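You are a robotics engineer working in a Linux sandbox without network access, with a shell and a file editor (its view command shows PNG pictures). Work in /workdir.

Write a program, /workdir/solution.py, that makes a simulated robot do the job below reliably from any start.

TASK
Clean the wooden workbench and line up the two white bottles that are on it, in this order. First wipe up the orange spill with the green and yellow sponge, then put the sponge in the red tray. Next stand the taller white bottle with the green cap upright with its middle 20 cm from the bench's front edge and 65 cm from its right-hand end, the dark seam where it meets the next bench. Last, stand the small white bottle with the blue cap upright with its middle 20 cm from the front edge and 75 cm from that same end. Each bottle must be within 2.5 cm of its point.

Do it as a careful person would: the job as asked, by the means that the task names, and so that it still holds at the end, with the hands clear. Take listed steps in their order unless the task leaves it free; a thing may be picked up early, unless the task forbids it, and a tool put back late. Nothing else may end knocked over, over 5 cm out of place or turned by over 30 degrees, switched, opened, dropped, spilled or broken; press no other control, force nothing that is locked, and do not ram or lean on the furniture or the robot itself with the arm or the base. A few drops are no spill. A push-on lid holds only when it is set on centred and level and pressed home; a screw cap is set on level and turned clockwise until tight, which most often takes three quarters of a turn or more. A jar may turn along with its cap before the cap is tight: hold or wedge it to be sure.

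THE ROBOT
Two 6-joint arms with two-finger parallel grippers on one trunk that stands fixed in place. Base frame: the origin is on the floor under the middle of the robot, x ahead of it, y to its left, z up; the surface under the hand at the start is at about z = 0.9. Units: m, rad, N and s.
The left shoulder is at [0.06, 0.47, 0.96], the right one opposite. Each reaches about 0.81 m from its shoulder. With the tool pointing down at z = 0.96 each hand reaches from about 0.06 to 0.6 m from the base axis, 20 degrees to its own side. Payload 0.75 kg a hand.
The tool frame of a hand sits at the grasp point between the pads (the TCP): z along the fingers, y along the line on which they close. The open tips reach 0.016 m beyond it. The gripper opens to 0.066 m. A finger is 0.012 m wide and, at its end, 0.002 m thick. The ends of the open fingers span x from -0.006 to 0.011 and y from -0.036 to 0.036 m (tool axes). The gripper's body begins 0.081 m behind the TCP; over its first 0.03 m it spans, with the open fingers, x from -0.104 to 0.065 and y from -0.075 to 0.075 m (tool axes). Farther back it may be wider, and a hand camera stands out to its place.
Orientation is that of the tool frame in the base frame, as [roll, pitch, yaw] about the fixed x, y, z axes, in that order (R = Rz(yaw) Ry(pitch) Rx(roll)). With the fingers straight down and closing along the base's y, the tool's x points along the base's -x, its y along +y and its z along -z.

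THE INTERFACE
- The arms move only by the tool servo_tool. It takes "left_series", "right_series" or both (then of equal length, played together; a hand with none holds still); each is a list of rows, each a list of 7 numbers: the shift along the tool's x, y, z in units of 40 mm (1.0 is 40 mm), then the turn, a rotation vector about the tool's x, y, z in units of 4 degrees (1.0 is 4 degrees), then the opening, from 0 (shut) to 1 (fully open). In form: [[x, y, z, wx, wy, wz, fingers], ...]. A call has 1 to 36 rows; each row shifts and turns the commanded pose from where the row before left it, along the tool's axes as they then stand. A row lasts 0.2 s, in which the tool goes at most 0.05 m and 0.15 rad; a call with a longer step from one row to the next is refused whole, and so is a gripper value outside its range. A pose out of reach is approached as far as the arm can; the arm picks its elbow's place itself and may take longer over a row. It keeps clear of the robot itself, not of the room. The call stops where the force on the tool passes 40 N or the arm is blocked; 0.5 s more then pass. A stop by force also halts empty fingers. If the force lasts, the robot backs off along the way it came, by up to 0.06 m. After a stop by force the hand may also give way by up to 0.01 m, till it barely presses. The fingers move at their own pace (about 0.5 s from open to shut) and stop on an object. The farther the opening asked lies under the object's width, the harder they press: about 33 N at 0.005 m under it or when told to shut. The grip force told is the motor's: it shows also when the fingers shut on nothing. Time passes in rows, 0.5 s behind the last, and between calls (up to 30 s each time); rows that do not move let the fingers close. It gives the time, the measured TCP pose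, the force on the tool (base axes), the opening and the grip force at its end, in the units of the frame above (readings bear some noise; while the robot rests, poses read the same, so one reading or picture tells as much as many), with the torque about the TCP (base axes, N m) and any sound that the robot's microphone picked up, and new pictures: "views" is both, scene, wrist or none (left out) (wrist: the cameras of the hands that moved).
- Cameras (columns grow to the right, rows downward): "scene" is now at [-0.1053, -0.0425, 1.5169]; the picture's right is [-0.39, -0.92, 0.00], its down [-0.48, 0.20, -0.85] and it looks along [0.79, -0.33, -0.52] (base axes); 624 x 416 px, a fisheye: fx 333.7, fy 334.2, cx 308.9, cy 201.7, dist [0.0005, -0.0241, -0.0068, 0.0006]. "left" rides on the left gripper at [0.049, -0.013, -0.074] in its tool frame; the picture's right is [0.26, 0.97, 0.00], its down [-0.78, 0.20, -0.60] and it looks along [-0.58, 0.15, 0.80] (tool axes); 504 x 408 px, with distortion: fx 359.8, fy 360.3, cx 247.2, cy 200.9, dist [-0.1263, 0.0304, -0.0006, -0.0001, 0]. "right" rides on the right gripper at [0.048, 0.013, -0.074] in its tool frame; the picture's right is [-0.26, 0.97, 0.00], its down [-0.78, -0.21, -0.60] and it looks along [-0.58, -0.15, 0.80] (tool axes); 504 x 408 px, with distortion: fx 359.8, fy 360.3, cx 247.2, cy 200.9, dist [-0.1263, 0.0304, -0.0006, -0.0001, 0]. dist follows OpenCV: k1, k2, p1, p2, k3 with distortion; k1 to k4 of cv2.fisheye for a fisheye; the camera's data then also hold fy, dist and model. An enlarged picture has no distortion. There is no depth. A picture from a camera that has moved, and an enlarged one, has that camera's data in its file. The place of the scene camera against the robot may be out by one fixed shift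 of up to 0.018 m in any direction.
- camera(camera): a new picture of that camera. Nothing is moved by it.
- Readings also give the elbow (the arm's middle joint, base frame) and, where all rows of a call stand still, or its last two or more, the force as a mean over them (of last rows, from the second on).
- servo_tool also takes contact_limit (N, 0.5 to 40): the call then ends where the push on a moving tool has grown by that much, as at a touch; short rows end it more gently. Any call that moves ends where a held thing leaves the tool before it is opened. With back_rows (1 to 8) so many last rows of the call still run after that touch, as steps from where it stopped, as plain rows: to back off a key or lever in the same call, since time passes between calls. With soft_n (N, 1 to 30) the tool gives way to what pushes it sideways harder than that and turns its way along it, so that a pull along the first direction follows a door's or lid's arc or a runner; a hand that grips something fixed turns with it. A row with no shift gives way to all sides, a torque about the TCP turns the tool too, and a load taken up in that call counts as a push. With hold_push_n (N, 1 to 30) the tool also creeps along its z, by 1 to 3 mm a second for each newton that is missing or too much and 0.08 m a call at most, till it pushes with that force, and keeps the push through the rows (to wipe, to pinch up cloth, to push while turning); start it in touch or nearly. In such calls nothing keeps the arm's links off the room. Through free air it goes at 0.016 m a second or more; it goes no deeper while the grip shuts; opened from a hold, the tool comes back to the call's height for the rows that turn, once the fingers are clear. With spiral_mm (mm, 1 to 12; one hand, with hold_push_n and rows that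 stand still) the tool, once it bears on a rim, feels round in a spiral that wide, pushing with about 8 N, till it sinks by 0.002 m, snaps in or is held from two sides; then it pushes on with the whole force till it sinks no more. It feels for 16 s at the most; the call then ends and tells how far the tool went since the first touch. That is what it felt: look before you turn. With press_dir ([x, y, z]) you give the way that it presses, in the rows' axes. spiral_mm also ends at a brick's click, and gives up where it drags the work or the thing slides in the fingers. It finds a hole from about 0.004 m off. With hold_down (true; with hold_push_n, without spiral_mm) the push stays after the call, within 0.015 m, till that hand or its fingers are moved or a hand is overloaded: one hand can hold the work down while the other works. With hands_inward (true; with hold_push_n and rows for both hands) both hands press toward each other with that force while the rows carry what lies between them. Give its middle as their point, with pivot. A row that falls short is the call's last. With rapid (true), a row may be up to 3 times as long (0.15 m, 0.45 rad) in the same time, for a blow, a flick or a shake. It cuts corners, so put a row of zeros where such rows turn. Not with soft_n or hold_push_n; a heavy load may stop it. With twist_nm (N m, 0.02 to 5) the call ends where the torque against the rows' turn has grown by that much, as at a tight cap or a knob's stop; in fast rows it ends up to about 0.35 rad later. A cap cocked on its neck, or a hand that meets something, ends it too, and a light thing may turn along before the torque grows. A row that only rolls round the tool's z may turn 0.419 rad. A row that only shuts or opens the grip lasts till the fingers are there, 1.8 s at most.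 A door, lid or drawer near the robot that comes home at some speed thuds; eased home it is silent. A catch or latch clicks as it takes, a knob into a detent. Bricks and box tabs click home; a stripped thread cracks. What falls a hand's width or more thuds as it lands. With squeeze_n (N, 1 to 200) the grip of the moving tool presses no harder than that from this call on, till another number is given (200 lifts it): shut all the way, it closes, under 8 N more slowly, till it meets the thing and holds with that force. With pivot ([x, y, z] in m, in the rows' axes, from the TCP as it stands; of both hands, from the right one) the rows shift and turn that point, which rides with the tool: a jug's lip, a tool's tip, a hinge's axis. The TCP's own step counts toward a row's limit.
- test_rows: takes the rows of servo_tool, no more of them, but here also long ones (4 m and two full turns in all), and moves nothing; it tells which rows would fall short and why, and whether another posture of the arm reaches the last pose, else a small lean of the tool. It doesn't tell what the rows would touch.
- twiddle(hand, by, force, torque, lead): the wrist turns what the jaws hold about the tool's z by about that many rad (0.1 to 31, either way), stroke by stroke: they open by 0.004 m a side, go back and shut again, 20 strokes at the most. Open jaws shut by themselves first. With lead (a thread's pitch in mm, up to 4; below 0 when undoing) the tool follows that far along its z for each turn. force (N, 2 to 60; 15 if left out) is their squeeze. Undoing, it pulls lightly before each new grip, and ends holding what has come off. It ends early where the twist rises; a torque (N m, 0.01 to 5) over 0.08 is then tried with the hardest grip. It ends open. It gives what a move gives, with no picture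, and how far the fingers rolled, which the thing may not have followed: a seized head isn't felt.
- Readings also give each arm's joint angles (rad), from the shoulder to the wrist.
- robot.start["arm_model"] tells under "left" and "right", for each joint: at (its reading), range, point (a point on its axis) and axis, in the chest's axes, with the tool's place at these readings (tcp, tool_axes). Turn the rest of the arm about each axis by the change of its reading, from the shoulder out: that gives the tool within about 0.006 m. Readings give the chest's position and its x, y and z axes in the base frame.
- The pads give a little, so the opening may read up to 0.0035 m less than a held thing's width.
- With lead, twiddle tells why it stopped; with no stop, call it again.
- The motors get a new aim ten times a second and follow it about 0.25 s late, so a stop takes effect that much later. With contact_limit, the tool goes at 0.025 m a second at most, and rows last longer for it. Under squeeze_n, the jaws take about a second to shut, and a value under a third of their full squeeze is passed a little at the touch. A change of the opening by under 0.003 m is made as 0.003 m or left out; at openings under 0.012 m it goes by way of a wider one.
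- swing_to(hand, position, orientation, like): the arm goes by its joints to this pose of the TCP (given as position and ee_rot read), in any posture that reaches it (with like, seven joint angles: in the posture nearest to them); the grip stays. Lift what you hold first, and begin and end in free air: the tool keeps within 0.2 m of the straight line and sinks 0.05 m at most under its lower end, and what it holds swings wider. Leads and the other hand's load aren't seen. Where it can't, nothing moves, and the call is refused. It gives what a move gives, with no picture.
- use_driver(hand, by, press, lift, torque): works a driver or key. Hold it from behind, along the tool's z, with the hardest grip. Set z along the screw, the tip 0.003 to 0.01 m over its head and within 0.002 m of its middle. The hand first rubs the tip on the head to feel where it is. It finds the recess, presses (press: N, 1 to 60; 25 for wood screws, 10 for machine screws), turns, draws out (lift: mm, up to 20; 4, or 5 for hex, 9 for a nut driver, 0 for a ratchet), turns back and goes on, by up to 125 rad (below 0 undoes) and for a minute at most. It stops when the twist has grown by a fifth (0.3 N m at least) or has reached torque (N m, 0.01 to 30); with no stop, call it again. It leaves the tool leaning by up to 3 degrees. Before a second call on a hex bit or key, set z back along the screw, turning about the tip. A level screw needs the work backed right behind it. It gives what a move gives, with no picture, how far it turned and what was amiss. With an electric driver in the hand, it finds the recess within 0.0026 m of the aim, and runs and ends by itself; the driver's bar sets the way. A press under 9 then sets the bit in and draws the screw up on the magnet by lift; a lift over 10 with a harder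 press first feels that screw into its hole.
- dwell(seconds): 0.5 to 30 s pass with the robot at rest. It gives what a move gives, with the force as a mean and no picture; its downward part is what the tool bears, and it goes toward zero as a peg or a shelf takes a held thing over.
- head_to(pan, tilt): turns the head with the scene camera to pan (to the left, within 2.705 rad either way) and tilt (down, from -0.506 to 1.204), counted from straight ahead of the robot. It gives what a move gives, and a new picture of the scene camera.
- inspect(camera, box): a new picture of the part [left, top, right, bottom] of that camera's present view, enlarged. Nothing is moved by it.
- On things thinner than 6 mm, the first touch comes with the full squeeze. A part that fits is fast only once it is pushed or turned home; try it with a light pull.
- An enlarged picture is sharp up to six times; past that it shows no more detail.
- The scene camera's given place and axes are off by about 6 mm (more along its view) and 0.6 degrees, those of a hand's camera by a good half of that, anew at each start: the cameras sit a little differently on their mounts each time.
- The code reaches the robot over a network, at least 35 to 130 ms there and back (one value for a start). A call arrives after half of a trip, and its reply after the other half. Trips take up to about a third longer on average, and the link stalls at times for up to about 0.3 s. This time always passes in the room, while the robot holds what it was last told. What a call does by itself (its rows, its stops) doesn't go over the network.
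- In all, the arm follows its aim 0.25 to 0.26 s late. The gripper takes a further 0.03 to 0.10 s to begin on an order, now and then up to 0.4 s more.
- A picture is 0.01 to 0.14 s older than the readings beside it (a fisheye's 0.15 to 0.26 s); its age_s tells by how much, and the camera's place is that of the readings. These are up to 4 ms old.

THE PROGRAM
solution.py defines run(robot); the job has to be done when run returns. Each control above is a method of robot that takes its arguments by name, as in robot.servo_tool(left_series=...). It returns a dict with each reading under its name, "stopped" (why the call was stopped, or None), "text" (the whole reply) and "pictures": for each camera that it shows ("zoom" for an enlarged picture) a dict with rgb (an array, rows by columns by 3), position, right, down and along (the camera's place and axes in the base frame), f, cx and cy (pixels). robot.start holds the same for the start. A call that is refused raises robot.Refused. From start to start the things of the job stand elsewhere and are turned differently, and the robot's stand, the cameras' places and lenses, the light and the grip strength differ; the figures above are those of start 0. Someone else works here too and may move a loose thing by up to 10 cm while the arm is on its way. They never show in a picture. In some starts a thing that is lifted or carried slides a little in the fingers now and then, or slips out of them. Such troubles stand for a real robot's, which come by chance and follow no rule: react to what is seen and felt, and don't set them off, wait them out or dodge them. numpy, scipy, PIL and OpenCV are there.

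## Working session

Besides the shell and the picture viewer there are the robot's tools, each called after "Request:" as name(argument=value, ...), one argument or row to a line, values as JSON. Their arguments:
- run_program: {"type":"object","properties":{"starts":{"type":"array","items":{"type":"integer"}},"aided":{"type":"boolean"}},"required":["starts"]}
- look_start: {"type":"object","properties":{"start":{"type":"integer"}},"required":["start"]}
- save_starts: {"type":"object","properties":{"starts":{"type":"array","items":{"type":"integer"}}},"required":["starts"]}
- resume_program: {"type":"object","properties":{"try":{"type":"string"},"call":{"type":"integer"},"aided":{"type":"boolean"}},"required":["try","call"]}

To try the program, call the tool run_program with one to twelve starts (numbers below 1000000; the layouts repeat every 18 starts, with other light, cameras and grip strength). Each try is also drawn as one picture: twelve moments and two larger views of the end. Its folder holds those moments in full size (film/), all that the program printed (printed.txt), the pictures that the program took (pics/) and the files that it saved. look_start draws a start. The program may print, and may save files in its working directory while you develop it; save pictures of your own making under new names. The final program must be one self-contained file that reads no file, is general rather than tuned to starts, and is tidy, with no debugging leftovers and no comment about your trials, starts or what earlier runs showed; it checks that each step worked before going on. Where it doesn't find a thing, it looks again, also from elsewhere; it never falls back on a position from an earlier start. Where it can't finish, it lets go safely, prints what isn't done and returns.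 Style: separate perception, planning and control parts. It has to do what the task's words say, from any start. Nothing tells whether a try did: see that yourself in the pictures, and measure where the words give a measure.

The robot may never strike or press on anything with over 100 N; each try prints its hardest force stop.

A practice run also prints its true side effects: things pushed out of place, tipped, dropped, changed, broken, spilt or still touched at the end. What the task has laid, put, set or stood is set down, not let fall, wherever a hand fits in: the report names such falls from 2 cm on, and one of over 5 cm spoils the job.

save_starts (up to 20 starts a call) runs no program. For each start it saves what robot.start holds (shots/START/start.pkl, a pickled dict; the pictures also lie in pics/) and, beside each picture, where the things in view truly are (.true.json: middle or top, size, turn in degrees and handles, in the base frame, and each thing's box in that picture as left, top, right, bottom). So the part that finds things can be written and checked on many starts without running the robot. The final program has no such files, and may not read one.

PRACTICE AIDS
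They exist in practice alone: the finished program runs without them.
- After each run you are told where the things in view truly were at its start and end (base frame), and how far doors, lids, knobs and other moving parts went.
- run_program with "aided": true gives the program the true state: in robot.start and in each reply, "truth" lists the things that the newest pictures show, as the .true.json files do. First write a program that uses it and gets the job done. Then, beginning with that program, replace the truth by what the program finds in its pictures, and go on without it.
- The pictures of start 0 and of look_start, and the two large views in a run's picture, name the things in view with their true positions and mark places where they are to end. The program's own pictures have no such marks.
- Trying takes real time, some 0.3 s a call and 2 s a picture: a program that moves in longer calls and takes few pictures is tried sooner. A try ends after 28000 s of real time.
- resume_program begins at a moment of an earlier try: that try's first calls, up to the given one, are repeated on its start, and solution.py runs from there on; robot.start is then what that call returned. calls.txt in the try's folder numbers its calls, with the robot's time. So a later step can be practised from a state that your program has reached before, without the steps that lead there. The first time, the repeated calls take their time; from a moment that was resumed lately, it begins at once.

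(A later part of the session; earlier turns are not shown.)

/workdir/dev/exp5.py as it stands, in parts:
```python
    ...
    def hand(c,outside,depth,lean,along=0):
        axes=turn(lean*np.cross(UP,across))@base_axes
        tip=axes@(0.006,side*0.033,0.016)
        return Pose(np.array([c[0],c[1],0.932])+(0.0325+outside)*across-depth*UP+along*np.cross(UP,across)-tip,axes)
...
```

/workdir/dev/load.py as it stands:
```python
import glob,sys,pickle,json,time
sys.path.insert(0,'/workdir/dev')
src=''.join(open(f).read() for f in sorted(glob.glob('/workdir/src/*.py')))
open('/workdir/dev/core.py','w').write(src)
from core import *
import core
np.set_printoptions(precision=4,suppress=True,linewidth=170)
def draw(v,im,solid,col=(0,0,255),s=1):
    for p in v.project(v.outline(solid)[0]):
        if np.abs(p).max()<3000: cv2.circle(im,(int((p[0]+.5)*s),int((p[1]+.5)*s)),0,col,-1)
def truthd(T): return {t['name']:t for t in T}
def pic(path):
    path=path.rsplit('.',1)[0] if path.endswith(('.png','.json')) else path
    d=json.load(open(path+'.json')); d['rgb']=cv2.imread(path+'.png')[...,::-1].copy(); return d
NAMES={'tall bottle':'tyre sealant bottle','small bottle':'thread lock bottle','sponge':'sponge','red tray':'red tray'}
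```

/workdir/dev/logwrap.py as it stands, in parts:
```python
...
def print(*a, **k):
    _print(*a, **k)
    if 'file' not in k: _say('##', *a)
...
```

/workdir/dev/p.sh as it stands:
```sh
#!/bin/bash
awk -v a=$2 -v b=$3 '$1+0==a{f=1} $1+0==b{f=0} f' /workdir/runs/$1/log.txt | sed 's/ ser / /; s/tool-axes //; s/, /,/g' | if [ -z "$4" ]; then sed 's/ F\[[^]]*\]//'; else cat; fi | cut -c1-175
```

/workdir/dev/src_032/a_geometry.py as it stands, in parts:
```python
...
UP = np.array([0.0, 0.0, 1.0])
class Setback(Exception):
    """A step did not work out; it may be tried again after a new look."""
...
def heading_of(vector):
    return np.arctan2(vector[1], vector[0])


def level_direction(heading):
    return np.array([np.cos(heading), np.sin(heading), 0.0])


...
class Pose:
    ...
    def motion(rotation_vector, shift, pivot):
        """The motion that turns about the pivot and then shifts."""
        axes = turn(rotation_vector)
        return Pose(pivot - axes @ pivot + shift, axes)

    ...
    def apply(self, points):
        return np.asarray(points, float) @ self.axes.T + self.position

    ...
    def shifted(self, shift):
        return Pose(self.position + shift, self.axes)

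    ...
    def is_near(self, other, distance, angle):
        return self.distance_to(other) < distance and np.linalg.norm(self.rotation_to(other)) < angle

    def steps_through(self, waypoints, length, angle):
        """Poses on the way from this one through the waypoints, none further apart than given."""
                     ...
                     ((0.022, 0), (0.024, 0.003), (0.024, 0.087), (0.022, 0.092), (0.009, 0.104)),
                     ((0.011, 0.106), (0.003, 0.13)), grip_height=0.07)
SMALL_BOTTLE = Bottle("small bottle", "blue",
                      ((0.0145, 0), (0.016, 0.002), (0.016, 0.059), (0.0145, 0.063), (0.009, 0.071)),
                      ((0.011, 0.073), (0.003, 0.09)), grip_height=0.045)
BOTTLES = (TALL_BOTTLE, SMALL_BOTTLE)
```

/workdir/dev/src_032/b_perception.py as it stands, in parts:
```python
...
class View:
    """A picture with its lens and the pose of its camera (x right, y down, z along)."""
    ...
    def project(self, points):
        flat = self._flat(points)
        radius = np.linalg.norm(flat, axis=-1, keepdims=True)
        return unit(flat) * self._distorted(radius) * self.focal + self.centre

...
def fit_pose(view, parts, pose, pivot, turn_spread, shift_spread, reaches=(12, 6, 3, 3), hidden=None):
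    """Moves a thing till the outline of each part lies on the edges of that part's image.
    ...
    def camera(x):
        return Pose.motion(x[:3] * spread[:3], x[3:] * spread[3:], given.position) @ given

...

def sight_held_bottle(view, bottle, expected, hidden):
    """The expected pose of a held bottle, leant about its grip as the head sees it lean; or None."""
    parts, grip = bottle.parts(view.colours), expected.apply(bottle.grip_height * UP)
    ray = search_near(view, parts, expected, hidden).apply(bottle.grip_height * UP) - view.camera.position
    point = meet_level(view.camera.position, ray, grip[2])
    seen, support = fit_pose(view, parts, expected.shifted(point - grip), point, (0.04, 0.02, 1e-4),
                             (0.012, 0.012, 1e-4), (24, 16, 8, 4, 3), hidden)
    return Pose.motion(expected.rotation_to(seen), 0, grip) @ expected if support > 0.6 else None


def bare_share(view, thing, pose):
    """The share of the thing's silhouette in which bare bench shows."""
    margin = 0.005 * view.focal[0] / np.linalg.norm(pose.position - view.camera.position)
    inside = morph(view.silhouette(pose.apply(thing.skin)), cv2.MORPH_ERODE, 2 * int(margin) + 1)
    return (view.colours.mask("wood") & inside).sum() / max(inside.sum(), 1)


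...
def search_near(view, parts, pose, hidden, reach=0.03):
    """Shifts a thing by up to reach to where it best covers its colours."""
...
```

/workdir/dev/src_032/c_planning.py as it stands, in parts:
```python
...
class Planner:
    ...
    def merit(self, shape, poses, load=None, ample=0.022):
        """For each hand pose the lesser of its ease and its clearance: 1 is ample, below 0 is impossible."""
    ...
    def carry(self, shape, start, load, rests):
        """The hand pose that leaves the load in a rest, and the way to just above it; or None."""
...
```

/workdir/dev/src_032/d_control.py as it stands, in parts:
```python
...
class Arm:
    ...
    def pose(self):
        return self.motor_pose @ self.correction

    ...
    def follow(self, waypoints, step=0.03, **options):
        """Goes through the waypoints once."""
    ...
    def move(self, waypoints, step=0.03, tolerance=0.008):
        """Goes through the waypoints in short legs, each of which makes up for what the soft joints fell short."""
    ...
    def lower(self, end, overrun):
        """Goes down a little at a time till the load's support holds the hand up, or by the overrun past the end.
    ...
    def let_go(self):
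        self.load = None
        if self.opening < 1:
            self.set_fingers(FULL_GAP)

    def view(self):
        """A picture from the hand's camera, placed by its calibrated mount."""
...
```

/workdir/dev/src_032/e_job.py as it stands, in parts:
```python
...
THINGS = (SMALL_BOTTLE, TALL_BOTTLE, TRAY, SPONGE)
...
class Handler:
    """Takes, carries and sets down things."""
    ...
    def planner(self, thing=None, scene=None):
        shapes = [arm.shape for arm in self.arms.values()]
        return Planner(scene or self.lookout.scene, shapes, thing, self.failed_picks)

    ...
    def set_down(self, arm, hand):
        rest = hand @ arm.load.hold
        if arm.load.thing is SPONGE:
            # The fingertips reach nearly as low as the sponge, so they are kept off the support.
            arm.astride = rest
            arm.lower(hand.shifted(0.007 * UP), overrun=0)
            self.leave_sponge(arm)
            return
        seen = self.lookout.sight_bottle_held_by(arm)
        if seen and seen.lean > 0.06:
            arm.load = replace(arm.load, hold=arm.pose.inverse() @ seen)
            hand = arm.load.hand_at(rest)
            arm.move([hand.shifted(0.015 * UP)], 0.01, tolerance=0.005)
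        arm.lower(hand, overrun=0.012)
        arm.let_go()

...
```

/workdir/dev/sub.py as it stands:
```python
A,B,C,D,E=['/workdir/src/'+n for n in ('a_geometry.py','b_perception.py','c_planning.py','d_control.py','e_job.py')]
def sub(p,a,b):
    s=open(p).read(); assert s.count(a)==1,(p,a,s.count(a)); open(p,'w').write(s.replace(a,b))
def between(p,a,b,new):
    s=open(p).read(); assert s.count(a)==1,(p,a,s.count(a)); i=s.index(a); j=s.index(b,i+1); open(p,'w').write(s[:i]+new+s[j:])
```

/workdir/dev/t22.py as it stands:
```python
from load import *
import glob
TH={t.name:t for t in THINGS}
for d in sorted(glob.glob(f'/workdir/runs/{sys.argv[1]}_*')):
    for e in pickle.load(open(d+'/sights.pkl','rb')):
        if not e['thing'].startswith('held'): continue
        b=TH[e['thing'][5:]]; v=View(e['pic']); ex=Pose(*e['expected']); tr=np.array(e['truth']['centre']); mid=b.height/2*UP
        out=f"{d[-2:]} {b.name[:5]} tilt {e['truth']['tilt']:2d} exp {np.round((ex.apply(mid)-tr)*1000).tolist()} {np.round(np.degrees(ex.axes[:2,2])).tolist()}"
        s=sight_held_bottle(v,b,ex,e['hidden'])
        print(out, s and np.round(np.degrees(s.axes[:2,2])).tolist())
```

View /workdir/runs/032_start50/film.png

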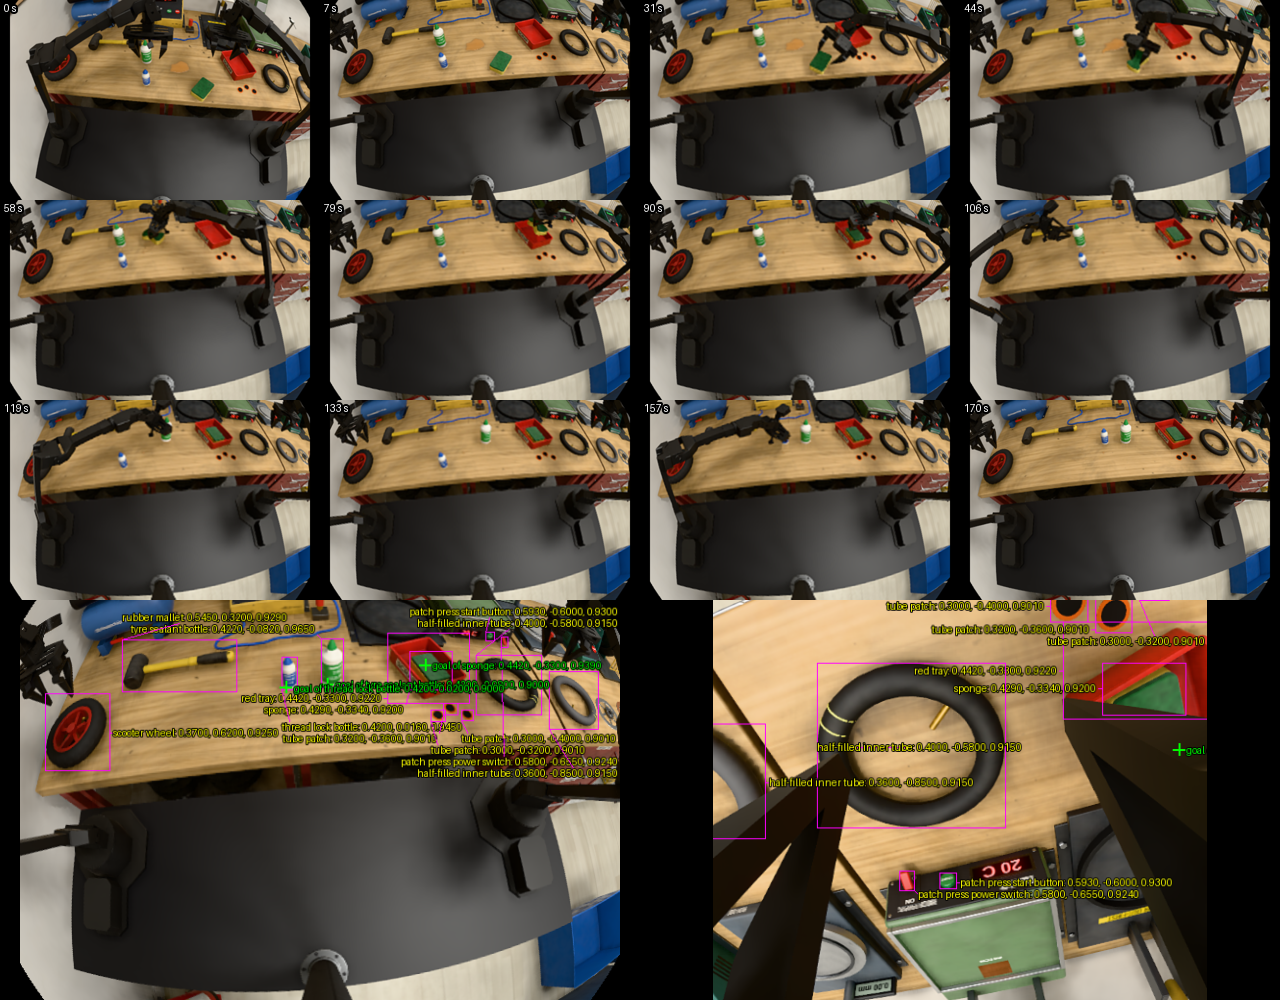

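```bash
cd /workdir; dev/p.sh 032_start47 83 100 F | cut -c1-170; dev/p.sh 032_start46 80 96 | cut -c1-130; cd dev; python3 t22.py 032
```

```text
83 rise<take l1 t105 p[0.421,0.117,0.989] F[-0.5,-1.6,-11.9] g0.044/28.9 | tall  [0.422,0.122,0.985] 1
84 move<bring l4 t107 p[0.454,0.048,1.0] F[-13.5,13.7,-2.8] g0.044/28.6 | tall  [0.455,0.055,0.965] 0
85 move<bring l5 t109 p[0.456,-0.019,0.999] F[-12.2,16.6,2.6] g0.044/28.7 | tall  [0.458,-0.012,0.965] 0
86 move<bring l5 t110 p[0.419,-0.089,0.999] F[-11.0,20.8,3.3] g0.044/28.5 | tall  [0.421,-0.082,0.965] 0
87 move<bring l1 t111 p[0.419,-0.09,0.999] F[12.3,-13.2,19.7] g0.044/28.4 | tall  [0.421,-0.083,0.965] 1
88 move<bring l1 t112 p[0.419,-0.089,0.999] F[9.4,-8.2,17.7] g0.044/28.8 | tall  [0.421,-0.082,0.965] 0
89 move<bring l1 t113 p[0.418,-0.088,0.999] F[17.6,-22.3,25.6] g0.044/28.5 | tall  [0.42,-0.081,0.965] 0
90 move<bring l1 t114 p[0.416,-0.087,0.999] F[-3.7,11.5,15.9] g0.044/28.7 | tall  [0.418,-0.08,0.965] 0
91 ins zoom<notice_moves
92 ins zoom<sight_bottle_held_by
    held tall bottle NONE
93 lower<set_down l3 t115 p[0.416,-0.088,0.999] F[-4.8,6.0,-3.6] g0.044/28.0 STOP stopped in row 3 (left hand): the force on the tool passed its limit at 40 N (the readin
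94 set_fingers<lower l2 t116 p[0.416,-0.088,0.999] F[-3.2,3.3,-2.4] g0.044/28.6
95 lower<set_down l6 t118 p[0.418,-0.09,0.999] F[7.4,-11.2,19.6] g0.044/29.1 | tall  [0.42,-0.083,0.965] 0
96 lower<set_down l3 t119 p[0.418,-0.09,0.999] F[-6.9,13.6,7.0] g0.044/28.2
97 lower<set_down l3 t120 p[0.418,-0.09,0.999] F[7.7,-13.8,19.3] g0.044/28.5 | tall  [0.419,-0.083,0.965] 0
98 lower<set_down l3 t122 p[0.416,-0.088,0.998] F[6.4,-8.7,18.9] g0.044/28.8 | tall  [0.418,-0.081,0.965] 0
99 set_fingers<let_go l2 t123 p[0.412,-0.082,0.96] F[1.2,-1.3,4.3] g0.066/0.0
80 set_fingers<grip l2 t104 p[0.437,0.119,0.964] g0.045/19.5 | tall  [0.44,0.125,0.965] 0
81 rise<take l2 t104 p[0.438,0.119,0.975] g0.045/19.8 | tall  [0.44,0.124,0.976] 1
82 rise<take l1 t106 p[0.438,0.119,0.985] g0.045/20.0 | tall  [0.441,0.125,0.986] 1
83 move<bring l4 t107 p[0.43,0.052,0.99] g0.045/19.9 | tall  [0.433,0.058,0.99] 1
84 move<bring l4 t108 p[0.423,-0.018,0.983] g0.045/20.0 | tall  [0.425,-0.012,0.983] 1
85 move<bring l4 t110 p[0.416,-0.087,0.982] g0.045/19.4 | tall  [0.419,-0.081,0.981] 2
86 move<bring l1 t110 p[0.417,-0.089,0.982] g0.045/20.2 | tall  [0.419,-0.083,0.981] 1
87 ins zoom<notice_moves | tall  [0.42,-0.083,0.981] 1
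88 ins zoom<sight_bottle_held_by
    held tall bottle NONE
89 lower<set_down l2 t112 p[0.417,-0.087,0.971] g0.045/20.0 | tall  [0.42,-0.081,0.97] 1
90 lower<set_down l3 t113 p[0.418,-0.085,0.966] g0.045/20.0 | tall  [0.42,-0.079,0.965] 1
91 lower<set_down l3 t114 p[0.418,-0.085,0.966] g0.045/19.9
92 set_fingers<let_go l2 t116 p[0.417,-0.085,0.965] g0.066/0.1 | tall  [0.419,-0.079,0.965] 0
93 park<clear_hands l6 t117 p[0.385,-0.039,1.021] g0.066/0.0
94 park<clear_hands l4 t119 p[0.384,-0.037,1.118] g0.066/0.0
95 park<clear_hands l16 t122 p[0.284,0.397,1.149] g0.066/0.0
46 tall  tilt  1 exp [-0.0, -2.0, 1.0] [-0.0, -0.0] None
46 small tilt  1 exp [1.0, -2.0, -0.0] [0.0, -1.0] [0.0, -1.0]
47 tall  tilt  0 exp [4.0, -3.0, 29.0] [-0.0, 1.0] None
47 small tilt  1 exp [4.0, -2.0, -0.0] [-0.0, -0.0] [-0.0, -2.0]
48 tall  tilt  2 exp [-3.0, 0.0, -3.0] [-0.0, -1.0] [-1.0, -1.0]
48 small tilt  1 exp [0.0, 1.0, 1.0] [0.0, -0.0] [0.0, -2.0]
49 tall  tilt  1 exp [2.0, -2.0, 2.0] [0.0, -0.0] [0.0, -1.0]
49 small tilt  1 exp [3.0, -0.0, 1.0] [-0.0, 0.0] [-0.0, -0.0]
50 tall  tilt  1 exp [1.0, -0.0, -0.0] [0.0, -1.0] [0.0, -1.0]
50 small tilt  0 exp [0.0, 0.0, -0.0] [0.0, -0.0] [0.0, -1.0]
51 tall  tilt  3 exp [2.0, 0.0, -4.0] [-0.0, 0.0] [-1.0, 1.0]
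51 small tilt  0 exp [2.0, -2.0, -0.0] [-0.0, -0.0] [-0.0, -2.0]
52 tall  tilt  1 exp [-4.0, -2.0, 1.0] [-0.0, 0.0] [-1.0, 1.0]
52 small tilt  1 exp [-0.0, -4.0, -1.0] [-1.0, 0.0] [-1.0, 1.0]
54 tall  tilt  1 exp [3.0, 1.0, 3.0] [0.0, -0.0] [0.0, 0.0]
54 small tilt  1 exp [-2.0, -5.0, 3.0] [-0.0, 0.0] [-2.0, -1.0]
```

```bash
cd /workdir/dev; cat > t22.py <<'EOF'
from load import *
import glob
TH={t.name:t for t in THINGS}
def variant(view,bottle,expected,hidden,contrast):
    parts, grip = bottle.parts(view.colours), expected.apply(bottle.grip_height * UP)
    eye=view.camera.position
    ray = search_near(view, parts, expected, hidden).apply(bottle.grip_height * UP) - eye
    point = eye+ray*np.linalg.norm((grip-eye)[:2])/np.linalg.norm(ray[:2])
    if contrast: parts=[parts[0],(parts[1][0],view.rgb)]
    return fit_pose(view, parts, expected.shifted(point - grip), point, (0.04, 0.02, 1e-4),
                             (1e-4, 0.008, 0.008), (24,16, 8, 4, 3), hidden)
ims=[]
for d in sorted(sum((glob.glob(f'/workdir/runs/{a}_*') for a in sys.argv[1:]),[])):
    for e in pickle.load(open(d+'/sights.pkl','rb')):
        if not e['thing'].startswith('held'): continue
        b=TH[e['thing'][5:]]; v=View(e['pic']); ex=Pose(*e['expected']); tr=np.array(e['truth']['centre']); mid=b.height/2*UP
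        I=lambda a:np.round(a).astype(int).tolist()
        out=f"{d[-2:]} {b.name[:5]} tilt {e['truth']['tilt']:2d} exp {I((ex.apply(mid)-tr)*1000)}"
        for c in (0,1):
            s,sup=variant(v,b,ex,e['hidden'],c)
            out+=f" | {I((s.apply(mid)-tr)*1000)} {I(np.degrees(s.axes[:2,2]))} {sup:.2f}"
            if c==0 and sup<0.63:
                im=v.rgb[...,::-1].copy(); im[e['hidden']]=im[e['hidden']]//2+(60,0,60); m=b.parts(v.colours)[1][1]; im[m&(np.indices(m.shape).sum(0)%6==0)]=(255,0,0)
                for solid,_ in b.parts(v.colours): draw(v,im,s.apply(solid))
                cc=v.project(s.apply(mid)).astype(int); r=170
                ims.append(cv2.copyMakeBorder(im,r,r,r,r,0)[cc[1]:cc[1]+2*r,cc[0]+60:cc[0]+2*r-60])
        print(out)
cv2.imwrite('v.png',np.hstack(ims[:6]))
EOF
python3 t22.py 031 032
```

```text
17 tall  tilt  1 exp [5, -1, 1] | [5, -2, -2] [1, -1] 0.68 | [5, -2, -2] [1, -1] 0.91
17 small tilt  1 exp [4, -2, -1] | [4, -2, -2] [0, 0] 0.98 | [4, -2, -2] [0, 0] 0.96
39 tall  tilt 10 exp [15, 8, -16] | [13, -5, -7] [-8, 3] 0.78 | [13, -5, -8] [-7, 2] 0.85
39 tall  tilt  0 exp [3, -3, 1] | [3, -3, 3] [0, 0] 0.68 | [3, -3, 3] [0, 0] 0.83
39 small tilt  1 exp [1, -3, 2] | [1, -3, 3] [-1, -1] 0.94 | [1, -2, 3] [-1, 0] 1.00
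42 tall  tilt  1 exp [-3, -8, 1] | [-2, -2, 4] [-2, -1] 0.67 | [-2, -2, 3] [-2, -1] 0.83
42 small tilt  2 exp [2, -3, 1] | [2, -4, 2] [0, -1] 0.93 | [2, -4, 2] [0, 0] 0.98
43 tall  tilt  0 exp [-1, -1, -2] | [-2, -3, 2] [0, 1] 0.64 | [-2, -1, 1] [0, 0] 0.84
43 tall  tilt  0 exp [-1, -2, 1] | [-1, -2, 0] [-1, 0] 0.72 | [-1, -2, 0] [-1, 0] 0.98
43 small tilt  1 exp [0, -1, -2] | [0, -3, 1] [0, -1] 0.85 | [0, -3, 10] [2, -2] 0.44
44 tall  tilt  3 exp [0, -4, 0] | [0, -3, 2] [-3, -2] 0.67 | [0, -3, 2] [-3, -2] 0.77
44 small tilt  0 exp [2, -1, 0] | [2, -3, 0] [0, -2] 1.00 | [2, -2, 8] [0, 0] 1.00
45 tall  tilt  1 exp [-2, 0, 26] | [-2, -2, 4] [0, -1] 0.59 | [-2, -2, 4] [-1, -1] 0.94
45 small tilt  0 exp [2, -3, -1] | [2, -3, 1] [0, 0] 0.98 | [2, -2, 1] [-1, 0] 0.90
46 tall  tilt  1 exp [0, -2, 1] | [0, -2, 0] [0, -1] 0.57 | [0, -2, 0] [0, -1] 0.83
46 small tilt  1 exp [1, -2, 0] | [1, -3, 1] [0, -1] 0.96 | [1, -3, 9] [0, -1] 0.00
47 tall  tilt  0 exp [4, -3, 29] | [4, -2, 1] [-1, 0] 0.61 | [4, -2, 13] [-1, 0] 0.87
47 small tilt  1 exp [4, -2, 0] | [4, -3, 1] [0, -2] 1.00 | [4, -1, 1] [0, 1] 1.00
48 tall  tilt  2 exp [-3, 0, -3] | [-3, 1, 2] [-2, -1] 0.73 | [-3, 1, 2] [-2, -1] 0.94
48 small tilt  1 exp [0, 1, 1] | [0, 0, 1] [0, -2] 1.00 | [0, 1, 9] [1, -1] 0.49
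49 tall  tilt  1 exp [2, -2, 2] | [2, 0, 2] [0, -1] 0.65 | [2, 0, 2] [0, -1] 0.83
49 small tilt  1 exp [3, 0, 1] | [3, 0, 1] [0, 0] 0.90 | [3, 1, 1] [0, 0] 1.00
50 tall  tilt  1 exp [1, 0, 0] | [1, 0, 1] [0, -1] 0.69 | [1, 0, 0] [0, -1] 0.83
50 small tilt  0 exp [0, 0, 0] | [0, -1, 2] [0, -1] 1.00 | [0, -1, 10] [0, 0] 1.00
51 tall  tilt  3 exp [2, 0, -4] | [2, -2, 1] [-2, 1] 0.69 | [2, -2, 1] [-2, 1] 0.80
51 small tilt  0 exp [2, -2, 0] | [2, -3, 1] [0, -2] 1.00 | [2, -1, 9] [0, 0] 1.00
52 tall  tilt  1 exp [-4, -2, 1] | [-4, 1, 5] [-1, 5] 0.57 | [-4, 0, 5] [-1, 3] 0.80
52 small tilt  1 exp [0, -4, -1] | [0, -2, 3] [-1, 1] 0.81 | [0, -2, 6] [-7, 1] 0.76
54 tall  tilt  1 exp [3, 1, 3] | [2, -3, 3] [0, 0] 0.77 | [2, -2, 3] [0, -1] 0.89
54 small tilt  1 exp [-2, -5, 3] | [-2, -3, 5] [-2, -1] 1.00 | [-2, -1, 13] [-2, 2] 0.73
```

View /workdir/dev/v.png

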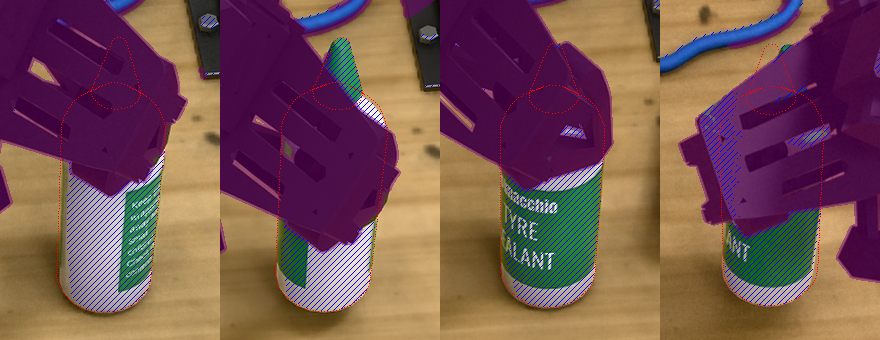

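```bash
cd /workdir/dev; cat > /tmp/ed.py <<'EOF'
import sys; sys.path.insert(0,'/workdir/dev')
from sub import *
between(B,'def sight_held_bottle','def bare_share','''def sight_held_bottle(view, bottle, expected, hidden):
    """How a held bottle leans and how far it has slid, or None. One view gives no depth, so that is as expected."""
    parts, grip, eye = bottle.parts(view.colours), expected.apply(bottle.grip_height * UP), view.camera.position
    ray = search_near(view, parts, expected, hidden).apply(bottle.grip_height * UP) - eye
    point = eye + ray * np.linalg.norm((grip - eye)[:2]) / np.linalg.norm(ray[:2])
    seen, support = fit_pose(view, parts, expected.shifted(point - grip), point, (0.04, 0.02, 1e-4),
                             (1e-4, 0.008, 0.008), (24, 16, 8, 4, 3), hidden)
    return seen if support > 0.5 else None


''')
sub(E,'''        if seen and seen.lean > 0.06:
''','''        if seen and not seen.is_near(arm.pose @ arm.load.hold, 0.01, 0.07):
''')
sub(E,'''            arm.move([hand.shifted(0.015 * UP)], 0.01, tolerance=0.005)
        arm.lower(hand, overrun=0.012)''','''            arm.move([hand.shifted(0.01 * UP)], 0.01, tolerance=0.005)
        arm.lower(hand, overrun=0.015)''')
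EOF
python3 /tmp/ed.py; cat t9.py; cd ..; time python3 dev/t9.py | cut -c1-150
```

```text
from load import *
def scene_of(s):
    st=pickle.load(open(f'shots/{s}/start.pkl','rb')); T={}
    for f in glob.glob(f'shots/{s}/pics/*.true.json'): T.update(truthd(json.load(open(f))['things']))
    top=T['tyre bench top']['top']; corner=Pose.level((top[0]-0.148,top[1]-0.75,0.9))
    P={b:Pose.level((*T[NAMES[b.name]]['centre'][:2],0.9)) for b in BOTTLES}
    P[TRAY]=Pose.level((*T['red tray']['centre'][:2],0.9),np.radians(T['red tray']['yaw']))
    c=np.array(T['sponge']['corners'])[:,:2]; e=max([c[1]-c[0],c[2]-c[1]],key=np.linalg.norm)
    P[SPONGE]=Pose.level(T['sponge']['centre'],heading_of(e))
    g=bench_grid((-0.035,-0.045),(0.035,0.045),0.004).reshape(-1,3); g=g[(g[:,0]/0.035)**2+(g[:,1]/0.045)**2<1]
    return st,Scene(corner,P,np.zeros((0,3)),np.zeros((0,3))),g+[*corner.apply((0.183,0.702,0))[:2],0]
def desc(shape,h):
    z=h.axes[:,2]; return f"{shape.side[0]} az{np.degrees(heading_of(np.cross(h.axes[:,1],UP))):.0f}({np.degrees(heading_of(h.position-shape.shoulder)):.0f}) t{np.degrees(np.arccos(-z[2])):.0f}"
def wd(way,h): return f"up{way[-3].position[2]-h.position[2]:.2f}/{way[-2].position[2]-h.position[2]:.2f}{'S' if len(way)==4 else ''}"
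if __name__=='__main__':
  for s in range(18):
    try: st,scene,spill=scene_of(s)
    except KeyError as e: print(s,'missing',e); continue
    shapes=[ArmShape(st,side) for side in ('left','right')]; t=time.time(); out=[]
    P=Planner(scene,shapes,SPONGE); k=P.wiping_pick(spill); sh=k.shape; sc,strokes=P.strokes(sh,k.load,spill)
    w0=Planner(scene,shapes).route(sh,sh.park,backed(k.hand,STANDOFF)); w1=P.route(sh,k.hand.shifted(LIFT*UP),strokes[0].shifted(LIFT*UP),k.load)
    c=P.carry(sh,strokes[-1].shifted(LIFT*UP),k.load,scene.rests_in_tray())
    out.append(f"{desc(sh,k.hand)} {wd(w0,k.hand)} wipe {wd(w1,k.hand)} {sc:.1f} tray "+(f"{wd(c[1],c[0])} m{P.stop_merit(sh,[c[0]],k.load)[0]:.2f}" if c else 'NONE'))
    scene=scene.having(SPONGE,scene.places[TRAY].shifted(0.019*UP))
    for b,dy in zip(BOTTLES,(0.65,0.75)):
        goal=scene.corner.apply((0.2,dy,0)); rests=standing_on(goal); P=Planner(scene,shapes,b); k=P.transfer(rests)
        if k is None: out.append('NONE'); continue
        sh,h=k.shape,k.hand; c=P.carry(sh,h.shifted(LIFT*UP),k.load,rests)
        out.append(f"{desc(sh,h)} m{P.stop_merit(sh,[h])[0]:.1f} > m{P.stop_merit(sh,[c[0]],k.load)[0]:.1f} {wd(c[1],h)}")
        scene=scene.having(b,Pose.level(goal))
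    print(s,' | '.join(out),f'{time.time()-t:.1f}s')
0 r az68(47) t25 up0.15/0.07 wipe up0.02/0.02 0.8 tray up0.11/0.11S m0.43 | r az48(52) t45 m1.0 > m1.0 up0.02/0.02 | l az-36(-57) t45 m1.0 > m1.0 up0.
1 r az82(68) t30 up0.15/0.07 wipe up0.02/0.02 0.8 tray up0.11/0.11 m0.39 | l az-48(-29) t35 m1.0 > m1.0 up0.02/0.02 | l az-24(-36) t35 m1.0 > m1.0 up0
2 r az96(44) t20 up0.15/0.08 wipe up0.02/0.02 0.8 tray up0.11/0.11 m0.43 | l az-60(-38) t45 m1.0 > m1.0 up0.02/0.02 | l az-36(-47) t35 m1.0 > m1.0 up0
3 r az26(56) t25 up0.15/0.07 wipe up0.02/0.02 1.0 tray up0.11/0.11 m0.43 | l az-120(-37) t45 m0.7 > m1.0 up0.02/0.02 | l az-36(-43) t35 m0.9 > m1.0 up
4 r az94(44) t25 up0.15/0.07 wipe up0.02/0.02 1.0 tray up0.11/0.11 m0.33 | l az-120(-43) t45 m0.5 > m1.0 up0.02/0.02 | l az-48(-49) t35 m1.0 > m1.0 up
5 r az19(37) t20 up0.15/0.08 wipe up0.02/0.02 1.0 tray up0.11/0.11 m0.37 | l az-48(-39) t45 m1.0 > m0.8 up0.02/0.02 | l az-84(-55) t45 m1.0 > m1.0 up0
6 r az94(54) t25 up0.15/0.07 wipe up0.02/0.02 1.0 tray up0.11/0.11 m0.43 | l az-60(-40) t52 m1.0 > m1.0 up0.02/0.02 | l az-60(-56) t35 m1.0 > m1.0 up0
7 r az104(52) t25 up0.15/0.07 wipe up0.02/0.02 1.0 tray up0.11/0.11 m0.43 | r az60(57) t45 m1.0 > m1.0 up0.02/0.02 | l az-48(-56) t35 m1.0 > m1.0 up0.
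8 r az52(52) t30 up0.15/0.07 wipe up0.02/0.02 0.8 tray up0.16/0.16 m0.39 | l az-96(-35) t45 m1.0 > m1.0 up0.02/0.02 | l az-36(-40) t35 m1.0 > m1.0 up0
9 r az100(43) t25 up0.15/0.07 wipe up0.02/0.02 1.0 tray up0.11/0.11 m0.43 | l az-12(-35) t45 m0.4 > m0.8 up0.02/0.02 | l az-36(-37) t35 m1.0 > m1.0 up
10 r az82(43) t20 up0.15/0.08 wipe up0.02/0.02 1.0 tray up0.11/0.11 m0.37 | l az-60(-42) t45 m1.0 > m1.0 up0.02/0.02 | l az-36(-57) t45 m1.0 > m1.0 up
11 r az37(53) t25 up0.15/0.07 wipe up0.02/0.02 1.0 tray up0.11/0.11 m0.43 | l az-60(-44) t45 m0.9 > m1.0 up0.02/0.02 | l az-60(-54) t35 m1.0 > m1.0 up
12 r az34(56) t25 up0.15/0.07 wipe up0.02/0.02 1.0 tray up0.11/0.11 m0.43 | r az48(54) t45 m1.0 > m1.0 up0.02/0.02 | l az-60(-58) t35 m1.0 > m1.0 up0.
13 r az41(59) t25 up0.15/0.07 wipe up0.02/0.02 1.0 tray up0.11/0.11 m0.43 | l az-12(-35) t45 m1.0 > m1.0 up0.02/0.02 | l az-24(-52) t45 m1.0 > m1.0 up
14 r az145(58) t25 up0.15/0.07 wipe up0.02/0.02 1.0 tray up0.11/0.11 m0.33 | l az-60(-42) t45 m1.0 > m1.0 up0.02/0.02 | l az-48(-57) t35 m1.0 > m1.0 u
15 r az8(42) t25 up0.15/0.07 wipe up0.02/0.02 0.9 tray up0.11/0.11S m0.43 | l az-96(-40) t45 m1.0 > m1.0 up0.02/0.02 | l az-48(-45) t35 m1.0 > m1.0 up
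16 r az-32(44) t25 up0.15/0.07 wipe up0.02/0.02 0.9 tray up0.11/0.11 m0.43 | r az72(52) t45 m1.0 > m1.0 up0.02/0.02 | l az-48(-52) t35 m1.0 > m1.0 up0
17 r az90(32) t25 up0.15/0.07 wipe up0.02/0.02 1.0 tray up0.11/0.11 m0.43 | r az48(52) t45 m1.0 > m1.0 up0.02/0.02 | l az-36(-59) t45 m1.0 > m1.0 up0.
real	1m23.694s
user	1m23.730s
sys	0m0.080s
```

```bash
cd /workdir; python3 - <<'EOF'
import sys; sys.path.insert(0,'/workdir/dev')
from sub import *
sub(A,'grip_height=0.07)','grip_height=0.064)'); sub(A,'grip_height=0.045)','grip_height=0.04)')
EOF
python3 dev/t9.py | cut -d'|' -f2,3
```

```text
 r az48(52) t45 m1.0 > m0.9 up0.02/0.02 | l az-36(-57) t45 m1.0 > m1.0 up0.02/0.02 7.6s
 l az-48(-29) t35 m1.0 > m1.0 up0.02/0.02 | l az-24(-36) t35 m1.0 > m1.0 up0.02/0.02 3.7s
 l az-36(-38) t35 m1.0 > m1.0 up0.02/0.02 | l az-36(-47) t35 m1.0 > m1.0 up0.02/0.02 2.4s
 l az-120(-37) t45 m0.8 > m1.0 up0.02/0.02 | l az-60(-43) t35 m1.0 > m1.0 up0.02/0.02 4.0s
 l az-120(-43) t45 m0.5 > m1.0 up0.02/0.02 | l az-48(-49) t35 m0.9 > m1.0 up0.02/0.02 4.5s
 l az-48(-39) t45 m1.0 > m0.9 up0.02/0.02 | l az-84(-55) t45 m1.0 > m1.0 up0.02/0.02 2.4s
 l az-24(-40) t45 m1.0 > m0.9 up0.02/0.02 | l az-48(-56) t35 m1.0 > m1.0 up0.02/0.02 2.8s
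 r az60(57) t45 m1.0 > m1.0 up0.02/0.02 | l az-48(-56) t35 m1.0 > m1.0 up0.02/0.02 4.1s
 l az-96(-35) t45 m1.0 > m1.0 up0.02/0.02 | l az-48(-40) t35 m1.0 > m1.0 up0.02/0.02 2.4s
 l az-12(-35) t45 m0.2 > m0.9 up0.02/0.02 | l az-60(-37) t45 m1.0 > m1.0 up0.02/0.02 2.2s
 l az-60(-42) t45 m1.0 > m1.0 up0.02/0.02 | l az-36(-57) t45 m1.0 > m1.0 up0.07/0.07S 2.8s
 l az-72(-44) t45 m1.0 > m1.0 up0.02/0.02 | l az-48(-54) t35 m0.9 > m1.0 up0.02/0.02 4.0s
 r az48(54) t45 m1.0 > m1.0 up0.02/0.02 | l az-60(-58) t35 m1.0 > m1.0 up0.02/0.02 8.5s
 l az-12(-35) t45 m1.0 > m1.0 up0.02/0.02 | l az-36(-52) t35 m1.0 > m1.0 up0.02/0.02 5.0s
 l az-24(-42) t45 m1.0 > m1.0 up0.02/0.02 | l az-72(-57) t35 m1.0 > m1.0 up0.02/0.02 5.0s
 l az-96(-40) t45 m0.9 > m1.0 up0.02/0.02 | l az-48(-45) t35 m1.0 > m1.0 up0.02/0.02 4.8s
 r az72(52) t45 m1.0 > m1.0 up0.02/0.02 | l az-48(-52) t35 m1.0 > m1.0 up0.02/0.02 5.8s
 r az48(52) t45 m1.0 > m1.0 up0.02/0.02 | l az-36(-59) t45 m1.0 > m1.0 up0.02/0.02 5.7s
```

```bash
cd /workdir; sed -i 's/grip_height=0.064)/grip_height=0.066)/' src/a_geometry.py
cat > dev/trouble1.py <<'EOF'

# ---- injected trouble: each bottle is toppled once on its way ----
MOST_ROUNDS = 18
_bring = Handler.bring
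_done = set()
def _bring_trouble(self, arm, rests):
    thing = arm.load.thing
    if thing in BOTTLES and thing not in _done:
        _done.add(thing)
        rng = np.random.default_rng(int(abs(arm.pose.position).sum() * 1e4))
        hand, way = self.planner(thing).carry(arm.shape, arm.pose, arm.load, rests(self.lookout.scene))
        poses = arm.pose.steps_through(way, 0.01, 0.1)
        poses = poses[:rng.integers(1, len(poses) + 1)]
        arm.move(poses[2::3] + poses[-1:], 0.03)
        foot = (arm.pose @ arm.load.hold).position
        for _ in range(30):
            axis = level_direction(rng.uniform(-np.pi, np.pi))
            tilted = Pose.motion(0.56 * axis, -0.003 * UP, foot) @ arm.pose
            if self.planner(thing).merit(arm.shape, [tilted], arm.load)[0] > 0.1: break
        print('TROUBLE', thing.name, 'falls toward', int(np.degrees(heading_of(np.cross(axis, UP)))))
        arm.follow([tilted], 0.02)
        arm.let_go()
        raise Setback('injected')
    return _bring(self, arm, rests)
Handler.bring = _bring_trouble
EOF
cat dev/build.sh; dev/build.sh dev/logwrap.py dev/trouble1.py; python3 -c "import solution"; rm -f log.txt
```

```text
#!/bin/bash
cd /workdir; cat src/*.py $@ > solution.py; python3 -m py_compile solution.py
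```

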